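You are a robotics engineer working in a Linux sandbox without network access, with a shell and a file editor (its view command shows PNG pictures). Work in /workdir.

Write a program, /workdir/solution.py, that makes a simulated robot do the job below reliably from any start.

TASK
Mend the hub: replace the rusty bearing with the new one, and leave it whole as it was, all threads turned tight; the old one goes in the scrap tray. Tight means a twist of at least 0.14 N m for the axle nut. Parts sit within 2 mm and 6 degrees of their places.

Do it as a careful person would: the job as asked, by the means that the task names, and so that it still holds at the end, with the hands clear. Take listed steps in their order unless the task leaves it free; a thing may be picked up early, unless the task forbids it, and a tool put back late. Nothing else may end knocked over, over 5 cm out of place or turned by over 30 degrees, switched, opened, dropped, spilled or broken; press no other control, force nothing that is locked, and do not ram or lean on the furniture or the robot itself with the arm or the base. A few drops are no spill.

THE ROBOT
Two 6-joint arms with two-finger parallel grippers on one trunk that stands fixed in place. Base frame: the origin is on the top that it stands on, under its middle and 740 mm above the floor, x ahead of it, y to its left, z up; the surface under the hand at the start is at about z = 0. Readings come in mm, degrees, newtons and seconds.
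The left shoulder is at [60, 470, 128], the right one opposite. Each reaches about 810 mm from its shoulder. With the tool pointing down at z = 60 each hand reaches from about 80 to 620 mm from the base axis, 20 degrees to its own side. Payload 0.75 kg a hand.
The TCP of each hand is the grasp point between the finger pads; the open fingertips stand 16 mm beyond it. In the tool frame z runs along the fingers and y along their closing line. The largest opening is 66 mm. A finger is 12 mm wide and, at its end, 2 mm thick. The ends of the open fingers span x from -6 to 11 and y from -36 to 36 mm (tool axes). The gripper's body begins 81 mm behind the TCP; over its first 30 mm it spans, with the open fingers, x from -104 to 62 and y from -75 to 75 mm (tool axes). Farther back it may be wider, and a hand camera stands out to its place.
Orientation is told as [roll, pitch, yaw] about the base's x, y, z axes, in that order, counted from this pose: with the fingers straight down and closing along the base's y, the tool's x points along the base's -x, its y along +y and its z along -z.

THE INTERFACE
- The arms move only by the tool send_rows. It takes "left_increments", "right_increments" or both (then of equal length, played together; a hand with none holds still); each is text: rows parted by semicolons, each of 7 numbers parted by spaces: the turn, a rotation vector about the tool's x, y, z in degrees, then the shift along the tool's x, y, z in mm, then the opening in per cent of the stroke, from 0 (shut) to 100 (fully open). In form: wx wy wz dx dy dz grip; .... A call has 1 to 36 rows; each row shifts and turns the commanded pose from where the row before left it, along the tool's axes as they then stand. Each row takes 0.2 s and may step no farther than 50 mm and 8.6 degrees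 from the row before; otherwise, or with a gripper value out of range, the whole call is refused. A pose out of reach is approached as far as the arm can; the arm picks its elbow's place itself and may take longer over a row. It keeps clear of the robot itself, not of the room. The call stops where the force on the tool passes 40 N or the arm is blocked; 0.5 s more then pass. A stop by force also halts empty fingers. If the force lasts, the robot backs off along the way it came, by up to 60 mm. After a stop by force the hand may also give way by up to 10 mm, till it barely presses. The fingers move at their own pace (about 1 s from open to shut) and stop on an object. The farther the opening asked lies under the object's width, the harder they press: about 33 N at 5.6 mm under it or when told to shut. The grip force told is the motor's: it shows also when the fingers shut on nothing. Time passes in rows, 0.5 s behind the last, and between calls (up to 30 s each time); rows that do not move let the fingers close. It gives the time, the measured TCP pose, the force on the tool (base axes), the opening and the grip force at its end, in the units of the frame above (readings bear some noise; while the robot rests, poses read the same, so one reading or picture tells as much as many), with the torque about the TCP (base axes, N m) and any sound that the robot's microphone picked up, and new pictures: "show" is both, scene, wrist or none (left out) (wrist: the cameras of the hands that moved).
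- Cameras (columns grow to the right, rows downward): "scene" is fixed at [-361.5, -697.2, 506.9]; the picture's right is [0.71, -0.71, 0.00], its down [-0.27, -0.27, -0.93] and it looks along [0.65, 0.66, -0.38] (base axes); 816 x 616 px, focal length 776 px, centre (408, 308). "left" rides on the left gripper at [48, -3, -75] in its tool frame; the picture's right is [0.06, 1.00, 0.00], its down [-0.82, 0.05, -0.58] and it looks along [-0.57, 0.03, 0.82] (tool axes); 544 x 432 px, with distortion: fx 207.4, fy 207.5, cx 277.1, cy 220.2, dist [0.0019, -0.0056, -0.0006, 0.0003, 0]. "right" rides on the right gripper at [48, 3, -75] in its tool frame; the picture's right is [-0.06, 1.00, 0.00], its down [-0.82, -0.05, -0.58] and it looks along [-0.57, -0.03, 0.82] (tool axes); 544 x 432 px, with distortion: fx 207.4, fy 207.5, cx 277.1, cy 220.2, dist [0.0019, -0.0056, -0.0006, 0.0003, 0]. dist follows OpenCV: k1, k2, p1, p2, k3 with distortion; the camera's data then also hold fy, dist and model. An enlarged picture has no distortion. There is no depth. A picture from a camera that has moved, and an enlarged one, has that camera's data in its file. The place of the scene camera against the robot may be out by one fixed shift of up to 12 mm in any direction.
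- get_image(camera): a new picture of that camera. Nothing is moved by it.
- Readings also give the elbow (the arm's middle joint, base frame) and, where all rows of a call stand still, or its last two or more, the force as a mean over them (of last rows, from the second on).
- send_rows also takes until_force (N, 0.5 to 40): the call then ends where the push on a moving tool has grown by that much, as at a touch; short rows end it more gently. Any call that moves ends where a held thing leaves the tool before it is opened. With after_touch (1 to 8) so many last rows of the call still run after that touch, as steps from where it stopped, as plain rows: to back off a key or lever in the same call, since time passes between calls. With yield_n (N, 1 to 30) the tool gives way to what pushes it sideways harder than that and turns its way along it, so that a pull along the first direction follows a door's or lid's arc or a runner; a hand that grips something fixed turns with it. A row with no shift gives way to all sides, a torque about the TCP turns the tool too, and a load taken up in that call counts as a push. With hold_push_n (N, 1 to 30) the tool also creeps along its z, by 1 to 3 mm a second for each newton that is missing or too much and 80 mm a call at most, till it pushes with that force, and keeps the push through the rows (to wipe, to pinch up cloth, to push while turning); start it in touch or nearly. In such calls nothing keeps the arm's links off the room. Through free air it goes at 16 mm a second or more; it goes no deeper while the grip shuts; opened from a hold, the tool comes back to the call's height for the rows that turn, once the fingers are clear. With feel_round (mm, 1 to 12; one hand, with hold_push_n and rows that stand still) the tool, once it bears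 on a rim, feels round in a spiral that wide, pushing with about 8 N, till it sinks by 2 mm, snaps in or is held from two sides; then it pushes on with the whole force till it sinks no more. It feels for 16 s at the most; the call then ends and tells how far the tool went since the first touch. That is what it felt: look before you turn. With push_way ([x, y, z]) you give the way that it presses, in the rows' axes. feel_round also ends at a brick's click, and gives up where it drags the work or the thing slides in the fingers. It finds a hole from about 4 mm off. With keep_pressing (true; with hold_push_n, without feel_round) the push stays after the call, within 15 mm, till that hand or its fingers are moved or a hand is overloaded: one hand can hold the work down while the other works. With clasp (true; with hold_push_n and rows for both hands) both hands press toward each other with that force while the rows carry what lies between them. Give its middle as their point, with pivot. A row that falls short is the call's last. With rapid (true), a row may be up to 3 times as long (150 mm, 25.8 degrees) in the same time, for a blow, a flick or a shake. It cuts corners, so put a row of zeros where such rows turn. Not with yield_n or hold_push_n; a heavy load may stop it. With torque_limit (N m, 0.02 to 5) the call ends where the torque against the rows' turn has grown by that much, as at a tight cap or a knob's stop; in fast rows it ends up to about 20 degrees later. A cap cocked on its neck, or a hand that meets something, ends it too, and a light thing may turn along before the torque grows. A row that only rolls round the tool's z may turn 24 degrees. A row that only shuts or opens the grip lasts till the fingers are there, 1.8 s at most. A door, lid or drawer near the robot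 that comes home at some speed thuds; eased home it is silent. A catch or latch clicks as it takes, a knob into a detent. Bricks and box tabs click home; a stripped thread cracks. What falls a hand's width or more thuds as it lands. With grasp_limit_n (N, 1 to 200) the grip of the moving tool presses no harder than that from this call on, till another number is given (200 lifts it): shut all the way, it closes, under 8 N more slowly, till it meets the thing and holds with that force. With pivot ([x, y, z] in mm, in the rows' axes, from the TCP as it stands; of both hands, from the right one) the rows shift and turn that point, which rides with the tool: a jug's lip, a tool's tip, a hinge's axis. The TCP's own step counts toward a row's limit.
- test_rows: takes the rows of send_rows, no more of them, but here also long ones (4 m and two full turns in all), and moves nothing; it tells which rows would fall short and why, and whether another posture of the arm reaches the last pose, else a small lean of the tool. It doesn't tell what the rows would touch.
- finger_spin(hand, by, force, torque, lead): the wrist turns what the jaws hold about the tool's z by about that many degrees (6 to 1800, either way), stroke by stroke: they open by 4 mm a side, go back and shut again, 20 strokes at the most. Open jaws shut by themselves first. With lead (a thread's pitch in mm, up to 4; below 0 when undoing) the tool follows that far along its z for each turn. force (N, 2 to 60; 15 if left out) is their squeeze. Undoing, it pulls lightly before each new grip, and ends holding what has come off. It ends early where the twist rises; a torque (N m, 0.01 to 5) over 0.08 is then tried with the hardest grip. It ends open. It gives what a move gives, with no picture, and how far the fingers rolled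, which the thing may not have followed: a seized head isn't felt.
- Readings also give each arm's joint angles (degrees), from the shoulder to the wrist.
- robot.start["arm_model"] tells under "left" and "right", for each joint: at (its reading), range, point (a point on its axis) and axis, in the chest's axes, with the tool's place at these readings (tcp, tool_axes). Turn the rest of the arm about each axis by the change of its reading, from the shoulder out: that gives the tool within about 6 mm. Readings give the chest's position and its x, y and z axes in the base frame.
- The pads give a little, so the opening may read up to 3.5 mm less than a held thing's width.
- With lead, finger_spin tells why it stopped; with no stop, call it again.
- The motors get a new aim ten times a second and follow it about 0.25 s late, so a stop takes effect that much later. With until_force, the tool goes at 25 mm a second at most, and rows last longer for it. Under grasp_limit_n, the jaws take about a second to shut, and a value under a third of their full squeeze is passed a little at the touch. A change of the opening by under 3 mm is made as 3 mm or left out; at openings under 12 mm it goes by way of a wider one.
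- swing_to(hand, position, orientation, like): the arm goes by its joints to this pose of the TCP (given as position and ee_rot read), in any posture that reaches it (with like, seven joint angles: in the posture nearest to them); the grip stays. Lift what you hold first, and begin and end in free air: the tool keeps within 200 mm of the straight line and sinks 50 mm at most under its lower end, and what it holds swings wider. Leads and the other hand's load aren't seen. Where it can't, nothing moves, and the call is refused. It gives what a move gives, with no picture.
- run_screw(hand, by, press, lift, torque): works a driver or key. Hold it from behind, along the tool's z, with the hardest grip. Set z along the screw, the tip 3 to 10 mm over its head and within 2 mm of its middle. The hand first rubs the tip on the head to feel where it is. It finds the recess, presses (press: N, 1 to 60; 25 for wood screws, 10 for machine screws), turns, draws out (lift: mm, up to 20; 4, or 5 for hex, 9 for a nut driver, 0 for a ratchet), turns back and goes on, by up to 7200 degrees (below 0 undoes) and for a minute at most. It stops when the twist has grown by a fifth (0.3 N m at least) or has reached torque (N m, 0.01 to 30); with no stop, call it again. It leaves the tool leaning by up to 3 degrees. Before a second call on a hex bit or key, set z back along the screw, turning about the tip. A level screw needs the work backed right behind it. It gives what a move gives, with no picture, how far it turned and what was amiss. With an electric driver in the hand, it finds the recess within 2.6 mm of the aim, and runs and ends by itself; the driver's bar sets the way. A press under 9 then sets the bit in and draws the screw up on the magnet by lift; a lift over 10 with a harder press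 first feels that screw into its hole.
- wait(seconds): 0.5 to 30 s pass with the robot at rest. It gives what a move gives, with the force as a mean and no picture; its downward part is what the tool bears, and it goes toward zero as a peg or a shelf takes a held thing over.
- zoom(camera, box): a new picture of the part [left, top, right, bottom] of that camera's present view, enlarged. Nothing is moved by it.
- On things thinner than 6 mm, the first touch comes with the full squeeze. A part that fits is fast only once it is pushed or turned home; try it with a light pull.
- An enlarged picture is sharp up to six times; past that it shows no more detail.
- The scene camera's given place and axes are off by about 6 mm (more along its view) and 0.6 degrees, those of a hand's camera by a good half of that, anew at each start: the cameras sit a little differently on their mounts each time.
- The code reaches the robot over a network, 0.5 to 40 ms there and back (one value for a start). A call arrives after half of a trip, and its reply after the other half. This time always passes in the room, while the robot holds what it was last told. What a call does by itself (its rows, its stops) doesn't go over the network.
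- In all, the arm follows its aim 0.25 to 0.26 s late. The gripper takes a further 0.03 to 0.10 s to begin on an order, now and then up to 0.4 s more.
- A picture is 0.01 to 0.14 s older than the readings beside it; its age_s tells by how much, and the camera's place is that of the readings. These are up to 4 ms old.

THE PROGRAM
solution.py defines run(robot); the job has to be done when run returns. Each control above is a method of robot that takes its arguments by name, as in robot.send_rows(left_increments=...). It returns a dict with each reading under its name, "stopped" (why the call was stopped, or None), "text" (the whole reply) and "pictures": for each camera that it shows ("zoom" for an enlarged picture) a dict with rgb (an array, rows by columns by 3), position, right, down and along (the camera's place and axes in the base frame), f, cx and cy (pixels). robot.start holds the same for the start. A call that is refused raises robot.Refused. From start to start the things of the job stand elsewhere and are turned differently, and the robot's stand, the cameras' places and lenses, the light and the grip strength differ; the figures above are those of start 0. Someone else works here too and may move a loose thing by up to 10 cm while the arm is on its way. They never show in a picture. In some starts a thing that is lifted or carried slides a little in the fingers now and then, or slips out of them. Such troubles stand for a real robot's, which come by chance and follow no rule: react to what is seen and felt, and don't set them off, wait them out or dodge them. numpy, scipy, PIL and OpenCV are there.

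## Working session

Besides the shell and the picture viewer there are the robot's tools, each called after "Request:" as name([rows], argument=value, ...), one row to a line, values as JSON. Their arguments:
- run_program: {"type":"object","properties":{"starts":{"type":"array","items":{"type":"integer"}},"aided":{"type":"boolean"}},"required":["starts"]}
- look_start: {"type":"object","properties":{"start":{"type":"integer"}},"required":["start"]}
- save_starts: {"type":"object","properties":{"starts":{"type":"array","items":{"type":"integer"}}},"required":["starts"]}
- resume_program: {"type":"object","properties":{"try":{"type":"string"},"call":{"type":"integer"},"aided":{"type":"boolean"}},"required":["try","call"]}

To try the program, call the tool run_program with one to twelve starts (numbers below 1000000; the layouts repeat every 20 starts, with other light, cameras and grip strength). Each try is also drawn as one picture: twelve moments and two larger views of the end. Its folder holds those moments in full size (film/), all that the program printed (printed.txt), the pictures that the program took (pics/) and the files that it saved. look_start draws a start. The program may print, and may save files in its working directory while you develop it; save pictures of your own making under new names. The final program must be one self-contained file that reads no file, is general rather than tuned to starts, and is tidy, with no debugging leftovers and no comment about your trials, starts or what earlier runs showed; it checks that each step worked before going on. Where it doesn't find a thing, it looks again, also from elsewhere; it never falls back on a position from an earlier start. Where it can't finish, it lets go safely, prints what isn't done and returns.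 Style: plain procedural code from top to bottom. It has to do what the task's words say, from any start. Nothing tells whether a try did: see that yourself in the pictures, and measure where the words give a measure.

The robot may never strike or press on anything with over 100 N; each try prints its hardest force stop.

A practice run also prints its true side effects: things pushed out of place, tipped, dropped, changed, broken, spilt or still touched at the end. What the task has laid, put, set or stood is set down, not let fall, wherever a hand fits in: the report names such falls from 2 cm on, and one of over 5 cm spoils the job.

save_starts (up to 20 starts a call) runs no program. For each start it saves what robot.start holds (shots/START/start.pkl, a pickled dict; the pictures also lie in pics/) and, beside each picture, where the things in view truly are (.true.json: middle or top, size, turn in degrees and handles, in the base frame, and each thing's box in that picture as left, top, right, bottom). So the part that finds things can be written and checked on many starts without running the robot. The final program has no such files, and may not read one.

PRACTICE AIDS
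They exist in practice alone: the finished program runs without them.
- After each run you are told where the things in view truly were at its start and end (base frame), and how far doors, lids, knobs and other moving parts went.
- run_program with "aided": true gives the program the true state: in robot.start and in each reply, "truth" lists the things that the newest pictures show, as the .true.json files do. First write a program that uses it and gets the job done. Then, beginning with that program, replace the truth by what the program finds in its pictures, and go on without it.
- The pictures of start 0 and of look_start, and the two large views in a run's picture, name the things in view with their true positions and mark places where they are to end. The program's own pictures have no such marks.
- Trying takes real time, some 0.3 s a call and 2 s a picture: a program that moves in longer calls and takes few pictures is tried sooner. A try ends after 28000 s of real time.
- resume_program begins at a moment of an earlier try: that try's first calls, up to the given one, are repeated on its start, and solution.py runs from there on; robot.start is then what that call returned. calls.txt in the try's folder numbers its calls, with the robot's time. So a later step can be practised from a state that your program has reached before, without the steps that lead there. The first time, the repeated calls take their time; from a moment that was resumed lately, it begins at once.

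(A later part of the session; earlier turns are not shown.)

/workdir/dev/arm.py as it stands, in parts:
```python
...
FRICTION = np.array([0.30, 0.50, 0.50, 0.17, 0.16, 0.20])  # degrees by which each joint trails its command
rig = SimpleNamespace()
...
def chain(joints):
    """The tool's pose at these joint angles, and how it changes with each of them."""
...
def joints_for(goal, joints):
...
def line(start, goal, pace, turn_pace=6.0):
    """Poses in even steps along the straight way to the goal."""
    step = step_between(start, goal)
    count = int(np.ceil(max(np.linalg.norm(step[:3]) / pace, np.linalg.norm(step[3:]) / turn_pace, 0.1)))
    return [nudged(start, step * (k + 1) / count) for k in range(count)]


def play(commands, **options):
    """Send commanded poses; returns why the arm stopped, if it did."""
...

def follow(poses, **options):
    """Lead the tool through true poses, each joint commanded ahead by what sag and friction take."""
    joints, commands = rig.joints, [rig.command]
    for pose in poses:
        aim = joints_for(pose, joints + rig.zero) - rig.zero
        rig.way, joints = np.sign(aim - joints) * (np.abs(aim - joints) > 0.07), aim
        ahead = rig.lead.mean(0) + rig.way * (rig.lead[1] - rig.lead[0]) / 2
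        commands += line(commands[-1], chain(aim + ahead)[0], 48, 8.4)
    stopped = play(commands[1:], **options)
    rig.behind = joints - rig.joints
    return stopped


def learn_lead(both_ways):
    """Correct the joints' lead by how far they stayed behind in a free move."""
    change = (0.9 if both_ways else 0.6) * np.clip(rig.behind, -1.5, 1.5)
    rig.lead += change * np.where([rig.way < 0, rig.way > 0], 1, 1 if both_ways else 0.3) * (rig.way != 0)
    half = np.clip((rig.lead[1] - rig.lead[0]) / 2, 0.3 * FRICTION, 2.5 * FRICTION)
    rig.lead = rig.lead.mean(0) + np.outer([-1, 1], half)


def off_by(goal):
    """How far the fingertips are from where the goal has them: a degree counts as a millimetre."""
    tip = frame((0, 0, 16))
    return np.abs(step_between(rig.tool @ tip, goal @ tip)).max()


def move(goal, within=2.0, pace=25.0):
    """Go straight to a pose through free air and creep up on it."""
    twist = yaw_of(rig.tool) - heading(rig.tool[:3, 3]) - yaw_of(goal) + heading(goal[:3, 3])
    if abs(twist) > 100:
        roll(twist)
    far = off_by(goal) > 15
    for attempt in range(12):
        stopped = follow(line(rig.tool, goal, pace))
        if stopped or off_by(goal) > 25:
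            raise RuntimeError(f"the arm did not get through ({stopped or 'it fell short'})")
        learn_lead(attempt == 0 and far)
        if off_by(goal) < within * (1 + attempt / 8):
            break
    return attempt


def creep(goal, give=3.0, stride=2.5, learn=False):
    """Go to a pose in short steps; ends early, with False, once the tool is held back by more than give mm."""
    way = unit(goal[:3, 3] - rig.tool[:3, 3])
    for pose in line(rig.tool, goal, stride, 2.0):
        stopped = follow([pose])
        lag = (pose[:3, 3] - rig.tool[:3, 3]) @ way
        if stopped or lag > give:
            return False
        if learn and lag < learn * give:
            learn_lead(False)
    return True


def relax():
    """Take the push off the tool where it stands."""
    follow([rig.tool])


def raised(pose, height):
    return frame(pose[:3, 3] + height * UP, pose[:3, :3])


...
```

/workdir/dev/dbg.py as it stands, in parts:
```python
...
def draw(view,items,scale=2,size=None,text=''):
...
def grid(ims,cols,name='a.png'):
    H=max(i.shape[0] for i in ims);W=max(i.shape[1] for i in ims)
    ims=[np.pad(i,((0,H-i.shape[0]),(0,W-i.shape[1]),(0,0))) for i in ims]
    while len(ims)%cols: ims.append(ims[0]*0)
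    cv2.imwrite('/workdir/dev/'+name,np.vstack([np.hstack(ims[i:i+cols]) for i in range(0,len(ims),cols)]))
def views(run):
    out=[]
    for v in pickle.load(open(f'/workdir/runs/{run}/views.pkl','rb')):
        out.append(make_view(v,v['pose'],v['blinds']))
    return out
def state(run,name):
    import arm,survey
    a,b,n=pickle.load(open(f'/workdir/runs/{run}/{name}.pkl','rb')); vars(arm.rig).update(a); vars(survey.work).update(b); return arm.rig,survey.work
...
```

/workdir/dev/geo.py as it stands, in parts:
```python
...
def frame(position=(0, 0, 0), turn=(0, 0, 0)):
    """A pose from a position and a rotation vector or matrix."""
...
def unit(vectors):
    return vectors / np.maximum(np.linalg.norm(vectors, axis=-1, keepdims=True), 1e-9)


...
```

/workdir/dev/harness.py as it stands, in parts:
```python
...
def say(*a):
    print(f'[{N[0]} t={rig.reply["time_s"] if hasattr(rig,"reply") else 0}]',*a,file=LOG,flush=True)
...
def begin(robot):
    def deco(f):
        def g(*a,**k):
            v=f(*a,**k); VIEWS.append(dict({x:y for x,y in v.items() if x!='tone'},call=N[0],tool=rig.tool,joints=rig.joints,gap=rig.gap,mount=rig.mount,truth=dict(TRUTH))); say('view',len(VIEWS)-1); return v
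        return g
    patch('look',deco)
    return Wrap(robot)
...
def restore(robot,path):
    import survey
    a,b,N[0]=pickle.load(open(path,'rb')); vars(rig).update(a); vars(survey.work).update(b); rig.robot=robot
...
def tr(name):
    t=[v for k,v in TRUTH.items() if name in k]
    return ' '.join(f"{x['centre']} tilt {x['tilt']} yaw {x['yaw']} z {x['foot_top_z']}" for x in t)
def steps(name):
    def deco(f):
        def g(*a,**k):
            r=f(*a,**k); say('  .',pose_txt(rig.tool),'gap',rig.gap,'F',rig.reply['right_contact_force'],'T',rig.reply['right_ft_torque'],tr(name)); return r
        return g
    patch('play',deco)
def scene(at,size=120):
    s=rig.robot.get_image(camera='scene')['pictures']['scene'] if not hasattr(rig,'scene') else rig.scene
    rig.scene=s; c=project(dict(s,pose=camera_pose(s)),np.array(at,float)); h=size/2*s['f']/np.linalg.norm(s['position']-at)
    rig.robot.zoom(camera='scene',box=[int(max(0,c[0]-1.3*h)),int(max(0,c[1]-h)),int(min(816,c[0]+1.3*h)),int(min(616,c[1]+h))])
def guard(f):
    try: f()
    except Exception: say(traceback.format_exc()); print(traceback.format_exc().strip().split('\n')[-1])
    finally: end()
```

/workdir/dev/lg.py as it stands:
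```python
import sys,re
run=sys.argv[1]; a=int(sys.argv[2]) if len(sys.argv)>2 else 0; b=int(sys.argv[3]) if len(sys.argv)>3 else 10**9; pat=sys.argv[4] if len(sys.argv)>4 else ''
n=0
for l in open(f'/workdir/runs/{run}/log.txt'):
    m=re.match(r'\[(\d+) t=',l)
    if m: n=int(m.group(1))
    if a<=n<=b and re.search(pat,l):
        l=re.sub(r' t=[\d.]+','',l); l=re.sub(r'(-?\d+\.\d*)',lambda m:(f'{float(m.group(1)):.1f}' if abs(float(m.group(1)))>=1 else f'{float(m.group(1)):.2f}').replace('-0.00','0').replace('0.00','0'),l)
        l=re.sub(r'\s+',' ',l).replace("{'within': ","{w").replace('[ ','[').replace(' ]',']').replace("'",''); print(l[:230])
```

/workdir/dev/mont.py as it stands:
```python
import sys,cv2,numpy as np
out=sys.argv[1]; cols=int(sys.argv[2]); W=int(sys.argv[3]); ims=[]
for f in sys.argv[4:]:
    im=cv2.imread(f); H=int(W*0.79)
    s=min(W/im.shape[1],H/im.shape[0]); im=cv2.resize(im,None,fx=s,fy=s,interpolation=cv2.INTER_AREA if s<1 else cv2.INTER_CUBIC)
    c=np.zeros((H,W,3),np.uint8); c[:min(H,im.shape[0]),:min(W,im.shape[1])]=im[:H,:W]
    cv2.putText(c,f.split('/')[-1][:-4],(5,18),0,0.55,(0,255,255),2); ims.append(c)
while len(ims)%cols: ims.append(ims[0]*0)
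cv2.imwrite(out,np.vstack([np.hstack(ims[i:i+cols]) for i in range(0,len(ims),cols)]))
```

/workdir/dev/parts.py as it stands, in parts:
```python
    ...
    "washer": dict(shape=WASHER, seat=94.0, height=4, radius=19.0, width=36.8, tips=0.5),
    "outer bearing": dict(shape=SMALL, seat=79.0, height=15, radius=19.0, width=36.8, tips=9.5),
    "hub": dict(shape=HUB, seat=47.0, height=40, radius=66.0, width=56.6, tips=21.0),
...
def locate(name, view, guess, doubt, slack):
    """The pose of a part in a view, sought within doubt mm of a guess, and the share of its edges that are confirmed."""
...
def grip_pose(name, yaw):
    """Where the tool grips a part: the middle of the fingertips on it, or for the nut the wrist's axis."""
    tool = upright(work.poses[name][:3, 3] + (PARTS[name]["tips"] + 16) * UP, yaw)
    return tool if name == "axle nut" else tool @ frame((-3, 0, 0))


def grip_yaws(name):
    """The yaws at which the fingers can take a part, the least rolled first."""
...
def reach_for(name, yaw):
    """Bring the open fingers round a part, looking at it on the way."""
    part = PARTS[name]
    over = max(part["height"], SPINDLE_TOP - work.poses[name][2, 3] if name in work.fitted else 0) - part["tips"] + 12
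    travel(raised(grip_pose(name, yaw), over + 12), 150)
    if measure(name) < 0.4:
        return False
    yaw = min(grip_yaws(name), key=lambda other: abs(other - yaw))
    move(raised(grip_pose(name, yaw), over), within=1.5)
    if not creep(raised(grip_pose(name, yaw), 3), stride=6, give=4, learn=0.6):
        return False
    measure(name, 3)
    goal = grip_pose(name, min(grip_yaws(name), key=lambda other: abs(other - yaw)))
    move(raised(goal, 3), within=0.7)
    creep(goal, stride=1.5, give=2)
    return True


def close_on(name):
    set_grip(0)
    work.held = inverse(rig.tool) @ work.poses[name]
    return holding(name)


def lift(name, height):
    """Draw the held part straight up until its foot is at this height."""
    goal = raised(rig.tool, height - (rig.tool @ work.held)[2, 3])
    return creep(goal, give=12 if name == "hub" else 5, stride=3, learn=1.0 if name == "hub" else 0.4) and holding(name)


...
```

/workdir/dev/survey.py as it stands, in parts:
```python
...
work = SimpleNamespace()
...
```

```bash
cd /workdir/runs; python3 ../dev/lg.py 015_start23; ls 015_start23/pics | grep png; python3 ../dev/mont.py /workdir/dev/a.png 3 450 $(ls 015_start23/pics/*zoom.png | tail -6)
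```

```text
[212] view 0 
[220] view 1 
[228] . [169.9 -194.5 102.9 -0.12 -0.12 -112.2] gap 48.1 F [1.2, 3.7, 5.4] T [-0.18, 0.13, 0.10] [175.0, -200.0, 87.0] tilt 0 yaw -90.0 z [79.0, 94.0] 
[231] . [169.5 -195.3 103.0 -0.05 0.06 -112.2] gap 48.1 F [-1.3, -3.2, -8.5] T [0.17, -0.11, -0.09] [175.0, -200.0, 87.0] tilt 0 yaw -90.0 z [79.0, 94.0] 
[232] . [169.5 -195.2 103.0 0.05 0.03 -112.2] gap 48.1 F [-2.5, -2.6, -9.0] T [0.14, -0.17, -0.07] [175.0, -200.0, 87.0] tilt 0 yaw -90.0 z [79.0, 94.0] 
[233] . [169.4 -195.5 103.2 0.08 0.12 -112.2] gap 48.1 F [-0.90, 0.70, -11.5] T [0.21, -0.05, 0.08] [175.0, -200.0, 87.0] tilt 0 yaw -90.0 z [79.0, 94.0] 
[234] STOPPED stopped in row 1 (right hand): the held thing left the tool; the commanded pose is now the measured one 
[234] TEXT [stopped in row 1 (right hand): the held thing left the tool; the commanded pose is now the measured one] 
[234] . [169.8 -194.0 108.0 -0.10 -0.34 -112.3] gap 36.4 F [0.40, 2.0, 1.5] T [-0.18, 0.02, -0.05] [175.0, -200.0, 87.0] tilt 0 yaw -90.0 z [79.0, 94.0] 
[236] view 2 
[237] . [169.8 -194.1 108.1 0.10 -0.42 -112.1] gap 36.4 F [0, -0.70, -10.4] T [0.08, -0.35, -0.17] [175.0, -200.0, 87.0] tilt 0 yaw -90.0 z [79.0, 94.0] 
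[238] . [169.8 -194.1 108.1 0.10 -0.43 -112.0] gap 36.4 F [0.50, -3.1, -14.4] T [0.32, -0.29, 0] [175.0, -200.0, 87.0] tilt 0 yaw -90.0 z [79.0, 94.0] 
[239] . [169.8 -194.1 108.1 0.14 -0.33 -112.0] gap 36.4 F [-0.30, -1.7, -18.7] T [0.45, -0.27, -0.03] [175.0, -200.0, 87.0] tilt 0 yaw -90.0 z [79.0, 94.0] 
[240] . [169.7 -194.2 108.4 0.27 -0.28 -112.0] gap 36.4 F [0.40, -1.1, -20.8] T [0.43, -0.27, -0.05] [175.0, -200.0, 87.0] tilt 1 yaw -90.0 z [79.0, 95.0] 
[242] view 3 
[243] . [169.4 -194.2 109.0 0.31 -0.18 -111.9] gap 36.4 F [0.60, -0.20, -22.3] T [0.49, -0.23, 0] [175.0, -200.0, 87.0] tilt 1 yaw -90.0 z [79.0, 95.0] 
[244] . [169.5 -194.4 110.0 0.38 0 -111.9] gap 36.4 F [0, -3.0, -21.8] T [0.44, -0.20, -0.01] [175.0, -200.0, 87.0] tilt 1 yaw -91.0 z [79.0, 95.0] 
[245] . [169.7 -194.8 110.8 0.42 0.09 -111.9] gap 36.4 F [1.1, -2.8, -16.3] T [0.38, -0.21, 0.06] [175.0, -200.0, 87.0] tilt 1 yaw -92.0 z [79.0, 95.0] 
[246] STOPPED stopped in row 1 (right hand): the held thing left the tool; the commanded pose is now the measured one 
[246] TEXT [stopped in row 1 (right hand): the held thing left the tool; the commanded pose is now the measured one] 
[246] . [170.2 -193.0 117.0 0.30 -0.50 -112.0] gap 15.6 F [0.40, 0.30, 1.2] T [-0.10, 0.12, 0.01] [175.0, -200.0, 87.0] tilt 0 yaw -94.0 z [79.0, 95.0] 
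[247] . [170.2 -192.9 117.1 0.20 -0.46 -112.0] gap 15.6 F [2.2, 0.70, -17.3] T [0.28, -0.32, 0.11] [175.0, -200.0, 87.0] tilt 0 yaw -94.0 z [79.0, 95.0] 
[248] . [171.0 -194.2 117.3 -0.10 -0.06 -130.4] gap 15.6 F [4.4, 3.5, -11.0] T [0.19, -0.16, 0.61] [175.0, -200.0, 87.0] tilt 0 yaw -94.0 z [79.0, 95.0] 
[249] . [168.4 -195.1 117.3 0.62 0.07 -93.9] gap 15.6 F [-0.30, -0.40, -13.2] T [-0.05, -0.32, -0.60] [175.0, -200.0, 87.0] tilt 0 yaw -94.0 z [79.0, 95.0] 
[250] . [169.7 -194.0 117.4 0.07 -0.09 -110.4] gap 15.6 F [4.9, 2.4, -10.1] T [0.07, -0.08, 0.58] [175.0, -200.0, 87.0] tilt 0 yaw -94.0 z [79.0, 95.0] 
240_zoom.png
243_zoom.png
251_zoom.png
261_scene.png
262_zoom.png
267_zoom.png
268_zoom.png
273_zoom.png
274_zoom.png
284_zoom.png
```

View /workdir/dev/a.png

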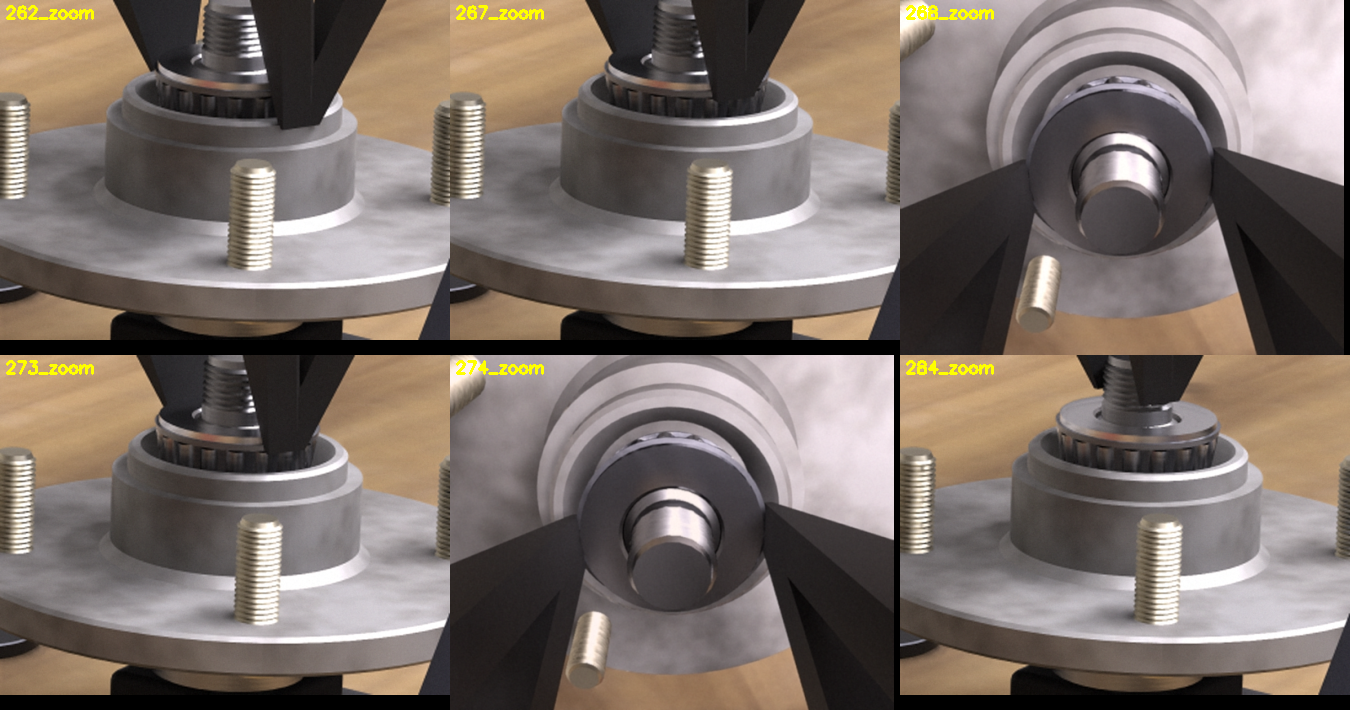

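```bash
cd /workdir/runs; grep -n -v "^goto\|^locate" 009_start15/printed.txt | cut -c1-210 | tail -32; grep -n -v "^goto\|^locate" 010_start15/printed.txt | cut -c1-210 | tail -22
```

```text
1:t=129.0 p=[172.3, -158.4, 147.6] rpy=[-0.4, -2.8, -167.8] F=[-0.3, 0.2, -6.0] T=[0.11, 0.04, -0.04] gap=25.9 gf=30.9 q=[68.6, -2.4, 0.0, 108.5, 2.6, 75.1, -124.3] stop=None
2:[('axle nut', [178.0, -155.0, 140.0], [27.0, 31.0, 13.0], 48.0, 1, [133.0, 147.0])]
5:STOP stopped in row 9 (right hand): the force on the tool changed by as much as was asked; the commanded pose now lies on the row's line, as far along as the tool got
6:t=138.8 p=[268.0, -93.9, 17.2] rpy=[1.1, 1.8, -0.4] F=[-1.1, -1.9, 0.1] T=[0.07, -0.07, -0.01] gap=25.9 gf=30. [271.   -89.7   17.91]
7:grip t=139.8 p=[269.3, -95.7, 17.4] rpy=[0.9, 1.9, -0.5] F=[-0.4, -1.9, -0.4] T=[-0.14, -0.01, 0.05] gap=40.0 gf=0.0 q=[59.8, 24.0, 0.0, 98.5, 2.5, 57.8, 59.0] stop=None
9:[('axle nut', [266.0, -91.0, 7.0], [27.0, 31.0, 13.0], -144.0, 0, [0.0, 13.0])]
12:grip t=155.3 p=[172.3, -153.5, 109.4] rpy=[1.5, 1.6, -0.3] F=[0.2, 1.2, 2.8] T=[0.04, 0.03, 0.05] gap=37.0 gf=31.1 q=[69.3, -0.3, 0.0, 113.8, 2.3, 65.8, 68.6] stop=None
13:t=157.5 p=[171.0, -156.6, 140.1] rpy=[-0.2, 2.1, -0.3] F=[0.6, 0.0, -5.7] T=[0.16, 0.06, 0.03] gap=36.6 gf=30.0 q=[69.3, -1.9, 0.0, 109.5, 2.0, 73.4, 68.9] stop=None
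14:[('thrust washer', [174.0, -154.0, 127.0], [38.0, 38.0, 4.0], -90.0, 2, [124.0, 129.0])]
15:[('small bearing', [175.0, -150.0, 87.0], [38.0, 38.0, 15.0], -90.0, 0, [79.0, 94.0])]
18:STOP stopped in row 8 (right hand): the force on the tool changed by as much as was asked; the commanded pose now lies on the row's line, as far along as the tool got
19:t=164.0 p=[157.6, -43.8, 17.3] rpy=[1.3, 1.8, -0.2] F=[-1.0, 0.5, 0.5] T=[-0.02, -0.1, -0.02] gap=36.6 gf=30.1 [160.6  -39.6   18.01]
20:grip t=165.1 p=[156.9, -40.1, 18.4] rpy=[2.2, 1.7, 0.2] F=[-0.5, 2.7, -1.8] T=[-0.23, 0.05, 0.19] gap=51.4 gf=0.1 q=[76.3, 24.7, 0.0, 97.0, 2.6, 56.5, 74.7] stop=None
22:[('thrust washer', [157.0, -40.0, 2.0], [38.0, 38.0, 4.0], -90.0, 0, [0.0, 4.0])]
24:saved s3.pkl at call 187
26:grip t=186.2 p=[171.4, -153.6, 103.7] rpy=[1.2, 2.0, 0.0] F=[-1.7, -2.9, 0.4] T=[0.03, -0.13, -0.07] gap=36.6 gf=30.7 q=[69.2, 0.3, 0.0, 114.2, 2.6, 65.1, 68.0] stop=None
27:t=188.6 p=[170.3, -153.5, 142.5] rpy=[0.6, 2.6, 0.3] F=[0.6, 1.0, -6.1] T=[0.1, 0.06, 0.07] gap=36.3 gf=31.1 q=[69.2, -1.9, 0.0, 109.0, 2.8, 73.4, 68.1] stop=None
28:[('small bearing', [175.0, -151.0, 123.0], [38.0, 38.0, 15.0], -93.0, 1, [116.0, 131.0])]
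31:STOP stopped in row 7 (right hand): the force on the tool changed by as much as was asked; the commanded pose now lies on the row's line, as far along as the tool got
32:t=195.9 p=[106.8, -285.3, 25.8] rpy=[1.0, 1.8, 0.0] F=[0.1, 0.7, -3.3] T=[0.15, -0.06, -0.01] gap=35.9 gf=31.1 [ 109.8  -281.1    26.51]
33:grip t=196.9 p=[106.7, -285.7, 25.8] rpy=[0.9, 1.8, 0.0] F=[0.3, 2.1, -3.0] T=[0.1, -0.09, 0.01] gap=52.9 gf=0.0 q=[73.7, -16.4, 0.0, 150.1, 2.8, 46.1, 71.7] stop=None
35:[('small bearing', [111.0, -281.0, 8.0], [38.0, 38.0, 15.0], -93.0, 0, [0.0, 15.0])]
37:saved s4.pkl at call 227
12:[('trailer hub', [174.0, -155.0, 138.0], [132.0, 132.0, 40.0], -87.0, 2, [114.0, 161.0])]
15:STOP stopped in row 8 (right hand): the force on the tool changed by as much as was asked; the commanded pose now lies on the row's line, as far along as the tool got
16:t=238.2 p=[26.6, -202.6, 37.3] rpy=[2.3, 1.9, -0.2] F=[-0.4, 0.7, 0.0] T=[-0.19, 0.01, -0.01] gap=57.0 gf=30.8 [  29.6  -198.4    38.01]
17:[('trailer hub', [27.0, -197.0, 21.0], [132.0, 132.0, 40.0], -86.0, 2, [-2.0, 43.0])]
18:grip t=239.2 p=[26.5, -202.2, 37.5] rpy=[2.5, 1.9, -0.2] F=[1.1, 1.2, 0.0] T=[-0.07, -0.06, 0.07] gap=65.9 gf=0.1 q=[95.9, -5.1, 0.0, 135.7, 2.3, 46.7, 94.6] stop=None
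20:[('trailer hub', [27.0, -197.0, 20.0], [132.0, 132.0, 40.0], -86.0, 0, [0.0, 40.0])]
23:[('rusty bearing', [175.0, -150.0, 50.0], [45.0, 45.0, 15.0], -90.0, 0, [42.0, 57.0])]
24:saved s5.pkl at call 286
26:grip t=266.6 p=[172.3, -153.7, 58.7] rpy=[1.3, 1.9, -0.4] F=[-0.3, 0.0, -0.2] T=[-0.15, 0.11, -0.02] gap=43.7 gf=30.6 q=[69.2, 4.5, 0.0, 118.7, 2.7, 56.3, 68.0] stop=None
27:t=268.3 p=[171.5, -153.8, 62.1] rpy=[0.5, 2.2, -0.2] F=[2.6, 10.4, -26.0] T=[0.37, -0.12, 0.09] gap=43.3 gf=30.4 q=[69.2, 4.5, 0.0
28:[('rusty bearing', [175.0, -150.0, 51.0], [45.0, 45.0, 15.0], -91.0, 1, [43.0, 59.0])]
29:STOP stopped in row 5 (right hand): the held thing left the tool; the commanded pose is now the measured one
30:t=270.1 p=[169.8, -153.4, 87.1] rpy=[1.0, 1.9, 0.1] F=[0.2, -0.7, -0.8] T=[-0.19, 0.11, -0.02] gap=19.2 gf=30.7 q=[69.6, 1.7, 0.0,
31:[('rusty bearing', [175.0, -150.0, 50.0], [45.0, 45.0, 15.0], -92.0, 0, [42.0, 57.0])]
32:t=271.7 p=[169.8, -153.2, 87.3] rpy=[0.5, 2.1, 0.1] F=[0.4, 3.6, -36.7] T=[0.7, -0.06, 0.0] gap=19.6 gf=30.6 q=[69.6, 2.0, 0.0, 11
33:[('rusty bearing', [175.0, -150.0, 50.0], [45.0, 45.0, 15.0], -92.0, 0, [42.0, 57.0])]
34:STOP stopped in row 4 (right hand): the force on the tool passed its limit at 50 N (the readings are from after the stop); the commanded pose is now the measured one
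35:t=272.9 p=[169.4, -153.2, 89.2] rpy=[0.2, 2.3, 0.1] F=[-0.2, -1.7, 0.1] T=[0.32, -0.02, -0.01] gap=18.9 gf=31.1 q=[69.6, 2.1, 0.0,
36:[('rusty bearing', [175.0, -150.0, 50.0], [45.0, 45.0, 15.0], -92.0, 0, [42.0, 57.0])]
37:t=274.5 p=[169.4, -153.0, 89.4] rpy=[-0.3, 2.5, 0.0] F=[0.9, 1.6, -33.8] T=[1.06, -0.1, 0.02] gap=18.9 gf=31.1 q=[69.6, 2.4, 0.0, 
38:[('rusty bearing', [175.0, -150.0, 50.0], [45.0, 45.0, 15.0], -92.0, 0, [42.0, 57.0])]
39:saved s6.pkl at call 314
```

```bash
cd /workdir; python3 - <<'EOF'
s=open('dev/arm.py').read()
s=s.replace('''def follow(poses, **options):
    """Lead the tool through true poses, each joint commanded ahead by what sag and friction take."""''','''def follow(poses, twist=0.0):
    """Lead the tool through true poses, each joint commanded ahead by what sag and friction take.

    With a twist the wrist then rocks by so many degrees, which keeps a close fit from binding.
    """''')
s=s.replace("    stopped = play(commands[1:], **options)\n    rig.behind","    commands += [commands[-1] @ frame(turn=(0, 0, twist * side)) for side in (1, 0, -1, 0) if twist]\n    stopped = play(commands[1:])\n    rig.behind")
s=s.replace("def creep(goal, give=3.0, stride=2.5, learn=False):","def creep(goal, give=3.0, stride=2.5, learn=False, twist=0.0):").replace("stopped = follow([pose])\n        lag","stopped = follow([pose], twist)\n        lag")
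open('dev/arm.py','w').write(s)
s=open('dev/parts.py').read()
s=s.replace("tips=9.5","tips=10.0").replace("tool @ frame((-3, 0, 0))","tool @ frame((-1, 0, 0))")
s=s.replace("""    move(raised(goal, 3), within=0.7)
    creep(goal, stride=1.5, give=2)
""","""    move(goal, within=0.5)
""")
open('dev/parts.py','w').write(s)
EOF
cat > solution.py <<'EOF'
import sys
sys.path.insert(0,'/workdir/dev')
import parts as P, harness as H
from parts import *
def run(robot):
  robot=H.begin(robot)
  def body():
    H.restore(robot,'/workdir/runs/014_start23/s3.pkl')
    n='outer bearing'
    P.reach_for(n,grip_yaws(n)[0]); H.steps('small')
    P.close_on(n)
    H.say(P.creep(raised(rig.tool,18),stride=1.5,give=6,twist=22))
    H.say(P.creep(raised(rig.tool,-21),stride=1.5,give=3,twist=22))
    P.relax()
    H.say(P.creep(raised(rig.tool,18),stride=2.5,give=6,twist=22))
    H.say(P.creep(raised(rig.tool,-21),stride=2.5,give=4))
  H.guard(body)
EOF
```

```text
(no output)
```

Request:
resume_program(try="014_start23", call=209, aided=true)

```text
start 23: the program ran to its end; ended at 278 s after 52 calls; force stops 0; side effects: outer bearing is still touched; trailer hub is still touched; picture: runs/016_start23/film.png
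truly, at the start (base frame, mm): new bearing middle [62.0, -310.0, 8.0], turned 178.0 degrees; trailer hub middle [175.0, -200.0, 67.0], turned -90.0 degrees; dust cap middle [175.0, -200.0, 100.0], turned -90.0 degrees; scrap tray top [205.0, 30.0, 4.0], turned -90.0 degrees; fuse holder middle [270.0, 545.0, 10.0], turned -90.0 degrees; leaflet middle [510.0, -119.0, 133.0], turned -89.0 degrees; pushrod middle [280.0, -740.0, 42.0], turned -90.0 degrees; leaflet middle [624.0, 780.0, 133.0], turned -90.0 degrees
truly, at the end (base frame, mm): new bearing middle [62.0, -310.0, 8.0], turned 178.0 degrees; trailer hub middle [175.0, -200.0, 67.0], turned -82.0 degrees; small bearing middle [175.0, -200.0, 87.0], turned -96.0 degrees; thrust washer middle [294.0, -266.0, 2.0], turned -117.0 degrees; axle nut middle [306.0, -143.0, 7.0], turned -36.0 degrees; dust cap middle [33.0, -195.0, 19.0], turned -61.0 degrees; scrap tray top [205.0, 30.0, 4.0], turned -90.0 degrees; scrap tray middle [205.0, 30.0, 14.0], turned -90.0 degrees; fuse holder middle [270.0, 545.0, 10.0], turned -90.0 degrees; leaflet middle [510.0, -119.0, 133.0], turned -89.0 degrees; leaflet middle [624.0, 780.0, 133.0], turned -90.0 degrees
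```

```bash
cd /workdir/runs; python3 ../dev/lg.py 016_start23 | cut -c1-170
```

```text
[212] view 0 
[219] view 1 
[221] . [169.3 -195.5 104.8 -0.11 -0.13 -111.6] gap 36.4 F [0, -2.5, 4.6] T [0.15, -0.01, 0.02] [175.0, -200.0, 87.0] tilt 0 yaw -90.0 z [79.0, 94.0] 
[222] . [169.3 -195.1 107.2 -0.05 0.16 -110.0] gap 35.9 F [-0.60, -2.0, -6.6] T [0.01, -0.10, 0.37] [175.0, -200.0, 89.0] tilt 0 yaw -94.0 z [81.0, 97.0] 
[223] . [168.6 -195.8 106.8 -0.15 -0.01 -110.9] gap 35.9 F [1.3, 4.6, -4.0] T [-0.02, 0.09, 0.32] [175.0, -200.0, 88.0] tilt 0 yaw -95.0 z [81.0, 96.0] 
[224] . [169.5 -195.4 110.4 0.11 0.11 -111.3] gap 35.9 F [-3.5, -7.2, -8.2] T [0.18, -0.02, 0.23] [175.0, -200.0, 92.0] tilt 0 yaw -96.0 z [84.0, 100.0] 
[225] . [168.7 -195.8 109.7 -0.44 0.09 -110.7] gap 35.9 F [3.4, 10.6, 0] T [-0.08, 0.09, 0.22] [175.0, -200.0, 91.0] tilt 0 yaw -95.0 z [84.0, 99.0] 
[226] . [169.6 -195.4 113.6 0.15 0.20 -111.3] gap 35.9 F [-3.3, -5.9, -7.3] T [0.12, -0.02, 0.15] [175.0, -200.0, 95.0] tilt 0 yaw -96.0 z [88.0, 103.0] 
[227] . [168.6 -195.5 112.8 -0.41 -0.13 -110.7] gap 35.9 F [3.8, 9.1, 1.1] T [-0.07, 0.06, 0.22] [175.0, -200.0, 94.0] tilt 0 yaw -95.0 z [87.0, 102.0] 
[228] . [169.3 -195.4 117.3 0.07 0.02 -111.6] gap 35.9 F [-1.7, -3.9, -5.7] T [0.07, -0.04, 0.14] [175.0, -200.0, 99.0] tilt 0 yaw -96.0 z [91.0, 106.0] 
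[229] . [168.9 -195.9 116.6 -0.22 0.12 -111.3] gap 35.9 F [1.2, 1.4, 0.30] T [0.07, 0.06, 0.08] [175.0, -200.0, 98.0] tilt 0 yaw -96.0 z [91.0, 106.0] 
[230] . [170.5 -195.1 120.1 -0.14 -0.02 -111.0] gap 35.9 F [-1.6, -1.9, -5.1] T [-0.01, -0.01, 0.12] [177.0, -199.0, 102.0] tilt 0 yaw -96.0 z [94.0, 109.0] 
[231] . [168.6 -196.2 117.8 0.05 0.24 -111.3] gap 35.9 F [3.6, 6.8, 0.10] T [-0.08, 0, 0.11] [175.0, -201.0, 100.0] tilt 0 yaw -96.0 z [92.0, 107.0] 
[232] . [170.0 -194.1 123.2 -0.18 0.22 -111.3] gap 35.9 F [0, 1.7, -5.1] T [-0.07, 0.02, 0.10] [176.0, -199.0, 105.0] tilt 0 yaw -96.0 z [97.0, 112.0] 
[233] . [169.4 -196.7 121.5 -0.04 0.27 -111.2] gap 35.9 F [1.9, 4.7, -1.9] T [0.07, -0.09, 0.12] [175.0, -201.0, 103.0] tilt 0 yaw -96.0 z [96.0, 111.0] 
[233] True 
[234] . [169.1 -197.0 118.7 0.04 0.45 -110.5] gap 35.9 F [1.1, 1.0, 1.9] T [0.16, -0.09, 0.12] [175.0, -202.0, 100.0] tilt 0 yaw -95.0 z [93.0, 108.0] 
[235] . [169.1 -196.9 118.2 0 0.36 -110.9] gap 35.9 F [2.0, 5.6, 2.9] T [-0.04, 0.06, 0.09] [175.0, -201.0, 100.0] tilt 1 yaw -96.0 z [92.0, 108.0] 
[236] . [168.8 -196.3 117.4 -0.17 0.21 -110.7] gap 35.9 F [1.4, 4.0, 2.8] T [-0.10, 0.10, 0.12] [175.0, -201.0, 99.0] tilt 1 yaw -95.0 z [91.0, 107.0] 
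[237] . [169.0 -195.9 114.4 0.22 0.07 -110.9] gap 35.9 F [-0.30, 1.8, 1.3] T [0, 0.10, 0.15] [175.0, -200.0, 96.0] tilt 1 yaw -96.0 z [88.0, 104.0] 
[238] . [168.7 -195.8 114.0 -0.17 0.20 -110.5] gap 35.9 F [1.0, 3.2, -0.20] T [-0.06, 0.10, 0.17] [175.0, -200.0, 96.0] tilt 1 yaw -95.0 z [88.0, 104.0] 
[239] . [168.7 -196.0 112.9 0.09 0.01 -110.7] gap 35.9 F [-0.20, 1.6, 1.5] T [-0.01, 0.08, 0.22] [175.0, -200.0, 95.0] tilt 2 yaw -95.0 z [86.0, 103.0] 
[240] . [168.9 -195.6 110.9 -0.20 0.11 -110.4] gap 35.9 F [-0.30, 2.5, 2.9] T [-0.11, 0.09, 0.18] [175.0, -200.0, 93.0] tilt 2 yaw -95.0 z [85.0, 101.0] 
[241] . [169.0 -195.9 109.4 0.13 0.10 -110.6] gap 35.9 F [1.4, 5.0, 3.3] T [-0.04, 0.11, 0.22] [175.0, -200.0, 91.0] tilt 1 yaw -96.0 z [83.0, 99.0] 
[242] . [168.8 -195.8 108.6 -0.36 0.28 -110.5] gap 35.9 F [-0.20, 1.5, 2.2] T [0, 0.09, 0.24] [175.0, -200.0, 90.0] tilt 2 yaw -96.0 z [82.0, 98.0] 
[243] . [169.0 -195.9 106.3 -0.01 0.04 -110.8] gap 35.9 F [-0.20, 1.8, 1.3] T [0.04, 0.11, 0.29] [175.0, -200.0, 88.0] tilt 2 yaw -96.0 z [80.0, 96.0] 
[244] . [168.8 -196.2 105.0 -0.28 0.14 -110.0] gap 35.9 F [-0.50, 1.9, 2.0] T [0.10, -0.06, 0.33] [175.0, -200.0, 87.0] tilt 1 yaw -95.0 z [79.0, 95.0] 
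[245] . [169.1 -196.2 104.7 0.09 0.01 -110.8] gap 35.9 F [-0.60, 1.8, 6.1] T [0.01, 0.17, 0.18] [175.0, -200.0, 87.0] tilt 1 yaw -96.0 z [79.0, 95.0] 
[246] . [169.2 -196.1 104.6 -0.23 0.02 -110.5] gap 35.9 F [-1.4, -0.90, 10.8] T [0, 0.16, 0.21] [175.0, -200.0, 87.0] tilt 1 yaw -95.0 z [79.0, 94.0] 
[247] . [169.3 -196.0 104.6 -0.10 -0.24 -110.5] gap 35.9 F [-1.5, -0.40, 11.7] T [-0.27, -0.17, 0.21] [175.0, -200.0, 87.0] tilt 1 yaw -95.0 z [79.0, 94.0] 
[247] False 
[248] . [169.3 -196.0 104.7 -0.12 -0.24 -110.9] gap 35.9 F [-1.2, 4.2, -3.1] T [0.07, -0.21, -0.08] [175.0, -200.0, 87.0] tilt 1 yaw -96.0 z [79.0, 94.0] 
[249] . [169.2 -196.0 106.3 0.04 0.13 -110.1] gap 35.9 F [-1.7, -1.6, -10.6] T [0.15, -0.16, 0.13] [175.0, -200.0, 89.0] tilt 0 yaw -95.0 z [81.0, 96.0] 
[250] . [168.9 -196.0 108.1 0.09 0.32 -110.7] gap 35.9 F [0, 1.2, -10.5] T [0.16, 0.02, 0.12] [175.0, -200.0, 90.0] tilt 0 yaw -96.0 z [82.0, 98.0] 
[251] . [168.5 -195.9 108.3 0.10 0.32 -110.5] gap 35.9 F [2.0, 6.4, -8.7] T [0.01, 0.03, 0.11] [175.0, -200.0, 90.0] tilt 0 yaw -95.0 z [83.0, 98.0] 
[252] . [169.2 -195.9 111.4 0.20 0.60 -110.5] gap 35.9 F [-1.6, -0.60, -12.2] T [0.25, -0.03, 0.09] [175.0, -200.0, 93.0] tilt 0 yaw -95.0 z [86.0, 101.0] 
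[253] . [168.8 -195.9 111.8 -0.04 0.59 -110.8] gap 35.9 F [3.4, 7.1, -10.0] T [0.10, 0.06, 0.09] [175.0, -200.0, 94.0] tilt 0 yaw -96.0 z [86.0, 101.0] 
[254] . [169.2 -195.9 116.3 0.31 0.56 -110.0] gap 35.9 F [-1.4, 0, -10.5] T [0.18, -0.06, 0.07] [175.0, -200.0, 98.0] tilt 0 yaw -95.0 z [91.0, 106.0] 
[255] . [168.5 -195.8 114.4 0.06 0.23 -110.6] gap 35.9 F [4.1, 9.9, -8.5] T [0.06, 0.08, 0.04] [175.0, -200.0, 96.0] tilt 0 yaw -96.0 z [89.0, 104.0] 
[255] False 
[256] . [168.8 -195.8 109.3 -0.14 0.31 -110.9] gap 35.9 F [1.3, 4.6, -1.3] T [-0.04, 0.02, 0.06] [175.0, -200.0, 91.0] tilt 0 yaw -96.0 z [84.0, 99.0] 
[257] . [168.7 -195.9 108.6 0.09 0.33 -110.8] gap 35.9 F [-2.7, -0.40, -6.2] T [0.28, -0.14, -0.11] [175.0, -200.0, 91.0] tilt 0 yaw -96.0 z [83.0, 98.0] 
[258] . [168.9 -196.2 106.3 0.03 0.45 -110.7] gap 35.9 F [1.1, 4.3, -1.4] T [-0.01, 0.09, -0.18] [175.0, -200.0, 88.0] tilt 0 yaw -96.0 z [81.0, 96.0] 
[259] . [169.0 -196.2 104.9 -0.04 0.27 -110.7] gap 35.9 F [1.7, 4.8, 3.3] T [0.01, 0.08, -0.18] [175.0, -200.0, 87.0] tilt 0 yaw -96.0 z [79.0, 94.0] 
[260] . [169.0 -196.2 104.7 -0.04 0.27 -110.7] gap 35.9 F [1.2, 4.0, 11.6] T [-0.36, 0.18, -0.18] [175.0, -200.0, 87.0] tilt 0 yaw -96.0 z [79.0, 94.0] 
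[261] . [169.1 -196.2 104.5 -0.07 0.17 -110.7] gap 35.9 F [0.30, -0.40, 14.7] T [-0.36, 0.14, 0] [175.0, -200.0, 87.0] tilt 0 yaw -96.0 z [79.0, 94.0] 
[261] False 
```

```bash
cd /workdir; python3 - <<'EOF'
s=open('dev/arm.py').read()
a=s.index('def follow('); b=s.index('def learn_lead')
s=s[:a]+'''def follow(poses, twist=0.0, onward=False):
    """Lead the tool through true poses, each joint commanded ahead by what sag and friction take.

    The way begins where the tool is or, if onward, where it was last meant to be. With a twist
    the wrist then rocks by so many degrees, which keeps a close fit from binding.
    """
    commands = [rig.command]
    rig.aim = rig.aim if onward else rig.joints
    for pose in poses:
        aim = joints_for(pose, rig.aim + rig.zero) - rig.zero
        rig.way, rig.aim = np.sign(aim - rig.aim) * (np.abs(aim - rig.aim) > (0.02 if onward else 0.07)), aim
        ahead = rig.lead.mean(0) + rig.way * (rig.lead[1] - rig.lead[0]) / 2
        commands += line(commands[-1], chain(aim + ahead)[0], 48, 8.4)
    commands += [commands[-1] @ frame(turn=(0, 0, twist * side)) for side in (1, 0, -1, 0) if twist]
    return play(commands[1:])


'''+s[b:]
a=s.index('def learn_lead'); b=s.index('def off_by')
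s=s[:a]+'''def learn_lead(gain, other_way):
    """Correct the lead of the joints that moved by a share of how far they stayed behind."""
    change = gain * np.clip(rig.aim - rig.joints, -1.5, 1.5) * (rig.way != 0)
    rig.lead += change * np.where([rig.way < 0, rig.way > 0], 1, other_way)
    half = np.clip((rig.lead[1] - rig.lead[0]) / 2, 0.4 * FRICTION, 1.6 * FRICTION)
    rig.lead = rig.lead.mean(0) + np.outer([-1, 1], half)


'''+s[b:]
s=s.replace("learn_lead(attempt == 0 and far)","learn_lead(*((0.9, 1.0) if attempt == 0 and far else (0.6, 0.2)))")
a=s.index('def creep('); b=s.index('def relax')
s=s[:a]+'''def creep(goal, give=3.0, stride=2.5, free=0.0, twist=0.0):
    """Go to a pose in short steps; ends early, with False, once the tool is held back by more than give mm.

    While it is held back by less than free mm the way counts as free and the joints' lead is corrected.
    """
    way, rig.aim = unit(goal[:3, 3] - rig.tool[:3, 3]), rig.joints
    for pose in line(rig.tool, goal, stride, 2.0):
        stopped = follow([pose], twist, onward=True)
        lag = (pose[:3, 3] - rig.tool[:3, 3]) @ way
        if stopped or lag > give:
            return False
        if lag < free:
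            learn_lead(0.4, 0.5)
    return True


'''+s[b:]
open('dev/arm.py','w').write(s)
s=open('dev/parts.py').read()
s=s.replace("stride=6, give=4, learn=0.6","stride=6, give=5, free=3").replace('stride=3, learn=1.0 if name == "hub" else 0.4)','stride=2.5, free=12 if name == "hub" else 2.5, twist=20 * ("bearing" in name))').replace('give=12 if name == "hub" else 5','give=12 if name == "hub" else 6')
open('dev/parts.py','w').write(s)
s=open('dev/harness.py').read()
s=s.replace("t=[v for k,v in TRUTH.items() if name in k]","t=[v for k,v in TRUTH.items() if any(n in k for n in name.split('|')) and 'holder' not in k]").replace("""f"{x['centre']} tilt {x['tilt']} yaw {x['yaw']} z {x['foot_top_z']}" for x in t""","""f"/{x['name'][:5]} {' '.join(str(int(c)) for c in x['centre'])} t{x['tilt']} y{int(x['yaw'])}" for x in t""").replace("'T',rig.reply['right_ft_torque']","'Tz',rig.reply['right_ft_torque'][2]")
open('dev/harness.py','w').write(s)
EOF
cat > solution.py <<'EOF'
import sys
sys.path.insert(0,'/workdir/dev')
import parts as P, harness as H
from parts import *
def run(robot):
  robot=H.begin(robot)
  def body():
    H.restore(robot,'/workdir/runs/014_start23/s3.pkl')
    n='outer bearing'
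    P.reach_for(n,grip_yaws(n)[0]); H.steps('small|hub')
    P.close_on(n); H.say(rig.lead)
    H.say(P.creep(raised(rig.tool,16),stride=2,give=6,twist=20,free=2.5))
    H.say(P.creep(raised(rig.tool,-22),stride=2.5,give=4,twist=20)); H.scene(work.stand[:3,3]+[0,0,85],80)
    P.relax(); H.say(rig.lead)
    H.say(P.creep(raised(rig.tool,12),stride=2.5,give=6,twist=20,free=2.5));H.scene(work.stand[:3,3]+[0,0,85],80)
  H.guard(body)
EOF
```

```text
(no output)
```

Request:
resume_program(try="014_start23", call=209, aided=true)

```text
start 23: the program ran to its end; ended at 239 s after 26 calls; force stops 0; side effects: outer bearing is still touched; picture: runs/017_start23/film.png
truly, at the start (base frame, mm): new bearing middle [62.0, -310.0, 8.0], turned 178.0 degrees; trailer hub middle [175.0, -200.0, 67.0], turned -90.0 degrees; dust cap middle [175.0, -200.0, 100.0], turned -90.0 degrees; scrap tray top [205.0, 30.0, 4.0], turned -90.0 degrees; fuse holder middle [270.0, 545.0, 10.0], turned -90.0 degrees; leaflet middle [510.0, -119.0, 133.0], turned -89.0 degrees; pushrod middle [280.0, -740.0, 42.0], turned -90.0 degrees; leaflet middle [624.0, 780.0, 133.0], turned -90.0 degrees
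truly, at the end (base frame, mm): new bearing middle [62.0, -310.0, 8.0], turned 178.0 degrees; trailer hub middle [175.0, -199.0, 77.0], turned -86.0 degrees; small bearing middle [175.0, -200.0, 97.0], turned -94.0 degrees; thrust washer middle [294.0, -266.0, 2.0], turned -117.0 degrees; axle nut middle [306.0, -143.0, 7.0], turned -36.0 degrees; dust cap middle [33.0, -195.0, 19.0], turned -61.0 degrees; rusty bearing middle [175.0, -200.0, 50.0], turned -90.0 degrees; scrap tray top [205.0, 30.0, 4.0], turned -90.0 degrees; scrap tray middle [205.0, 30.0, 14.0], turned -90.0 degrees; fuse holder middle [270.0, 545.0, 10.0], turned -90.0 degrees; leaflet middle [510.0, -119.0, 133.0], turned -89.0 degrees; leaflet middle [624.0, 780.0, 133.0], turned -90.0 degrees
```

```bash
cd /workdir/runs; python3 ../dev/lg.py 017_start23 | cut -c1-170;  python3 ../dev/mont.py /workdir/dev/a.png 2 450 $(ls 017_start23/pics/*zoom.png | tail -2)
```

```text
[212] view 0 
[219] view 1 
[221] . [169.7 -193.8 101.7 0.02 -0.07 -111.9] gap 49.1 F [2.3, 2.5, 4.3] Tz 0.06 /trail 175 -200 67 t0 y-90 /small 175 -200 87 t0 y-90 
[221] [[-0.39 -0.30 -0.97 0.77 -0.49 -0.85] 
 [0.06 0.28 0.42 1.1 -0.07 -0.44]] 
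[222] . [170.0 -195.0 102.2 0.15 0.20 -111.1] gap 49.1 F [-3.0, -3.5, -13.7] Tz 0.13 /trail 175 -201 67 t0 y-90 /small 175 -200 87 t0 y-90 
[223] STOPPED stopped in row 5 (right hand): the held thing left the tool; the commanded pose is now the measured one 
[223] TEXT [stopped in row 5 (right hand): the held thing left the tool; the commanded pose is now the measured one] 
[223] . [169.9 -193.5 107.2 0.06 0.02 -111.8] gap 36.4 F [-0.30, 1.3, 1.3] Tz -0.05 /trail 175 -199 67 t0 y-91 /small 175 -200 87 t0 y-91 
[223] False 
[224] . [170.1 -192.3 106.5 0.38 -0.74 -110.7] gap 35.9 F [0.90, -1.5, 7.7] Tz 0.22 /trail 175 -199 67 t0 y-86 /small 175 -200 87 t0 y-94 
[225] . [170.3 -192.0 105.7 0.27 -1.0 -110.7] gap 35.9 F [3.0, 0.40, 10.3] Tz 0.22 /trail 175 -199 67 t0 y-87 /small 175 -200 87 t0 y-95 
[226] . [170.3 -191.9 104.4 0.25 -1.1 -110.4] gap 35.9 F [0.90, -2.3, 14.7] Tz 0.28 /trail 175 -199 67 t0 y-86 /small 175 -200 87 t0 y-95 
[226] False 
[229] . [170.7 -192.0 104.6 0.55 -1.2 -110.5] gap 35.9 F [-0.30, -2.8, 0.50] Tz -0.19 /trail 175 -199 67 t0 y-87 /small 175 -200 87 t0 y-95 
[229] [[-0.39 -0.36 -1.0 0.77 -0.50 -0.85] 
 [0.06 0.25 0.39 1.1 -0.07 -0.44]] 
[230] . [170.9 -192.1 106.1 1.3 -1.4 -109.4] gap 35.9 F [-0.40, -5.1, -9.3] Tz 0.12 /trail 175 -199 68 t1 y-85 /small 175 -200 88 t1 y-94 
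[231] . [170.9 -191.8 108.1 1.2 -1.1 -109.6] gap 35.9 F [0.20, -5.1, -10.6] Tz 0.11 /trail 175 -199 70 t1 y-86 /small 175 -200 90 t1 y-94 
[232] . [170.7 -191.9 109.2 1.2 -1.0 -109.4] gap 35.9 F [0.80, -2.2, -12.3] Tz 0.12 /trail 175 -199 72 t1 y-86 /small 175 -200 91 t1 y-94 
[233] . [170.6 -191.7 112.0 0.98 -1.1 -109.6] gap 35.9 F [1.2, -1.2, -13.4] Tz 0.09 /trail 175 -200 74 t1 y-86 /small 175 -200 94 t1 y-94 
[234] . [170.6 -191.8 115.2 1.2 -1.1 -109.5] gap 35.9 F [2.6, -0.20, -12.6] Tz 0.11 /trail 175 -199 77 t1 y-86 /small 175 -200 97 t1 y-94 
[234] True 
```

View /workdir/dev/a.png

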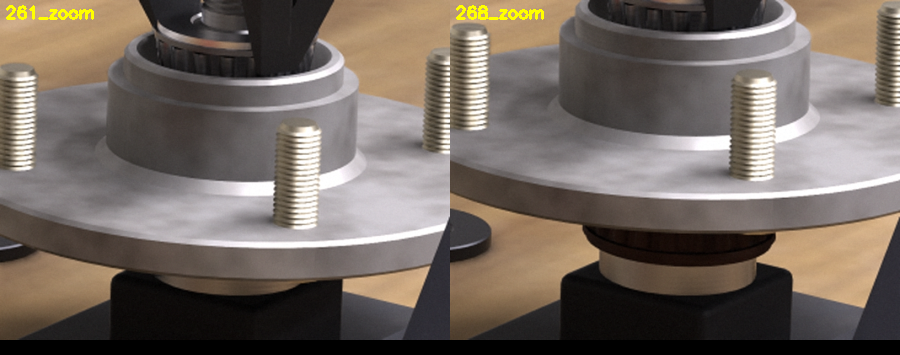

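```bash
cd /workdir/dev; cat > v4.py <<'EOF'
from dbg import *
from parts import *
ims=[]
for run in('016_start23','017_start23'):
  rig,work=state('014_start23','s3'); V=views(run); n='outer bearing'
  for v in V[:2]:
    p,q=locate(n,v,work.poses[n],4,[3,3,.7,.7,.7,3]); work.poses[n]=p; print(run,v['tool'][:3,3],p[:3,3],q)
    ims.append(draw(v,[(SMALL,p),(SPINDLE,work.stand),(HUB,work.poses['hub'])],scale=1))
grid(ims[2:],2)
EOF
python3 v4.py; sed -n '250,254p' ../runs/017_start23/calls.txt | cut -c1-330
```

```text
016_start23 [ 167.49 -195.15  149.04] [ 168.51 -196.94   78.28] 0.8024691358024691
016_start23 [ 169.14 -195.48  107.64] [ 168.78 -196.43   78.54] 0.9036144578313253
017_start23 [ 167.78 -195.74  148.55] [ 168.39 -196.84   78.35] 0.8292682926829268
017_start23 [ 169.36 -195.79  107.34] [ 169.02 -196.21   78.53] 0.8536585365853658
```

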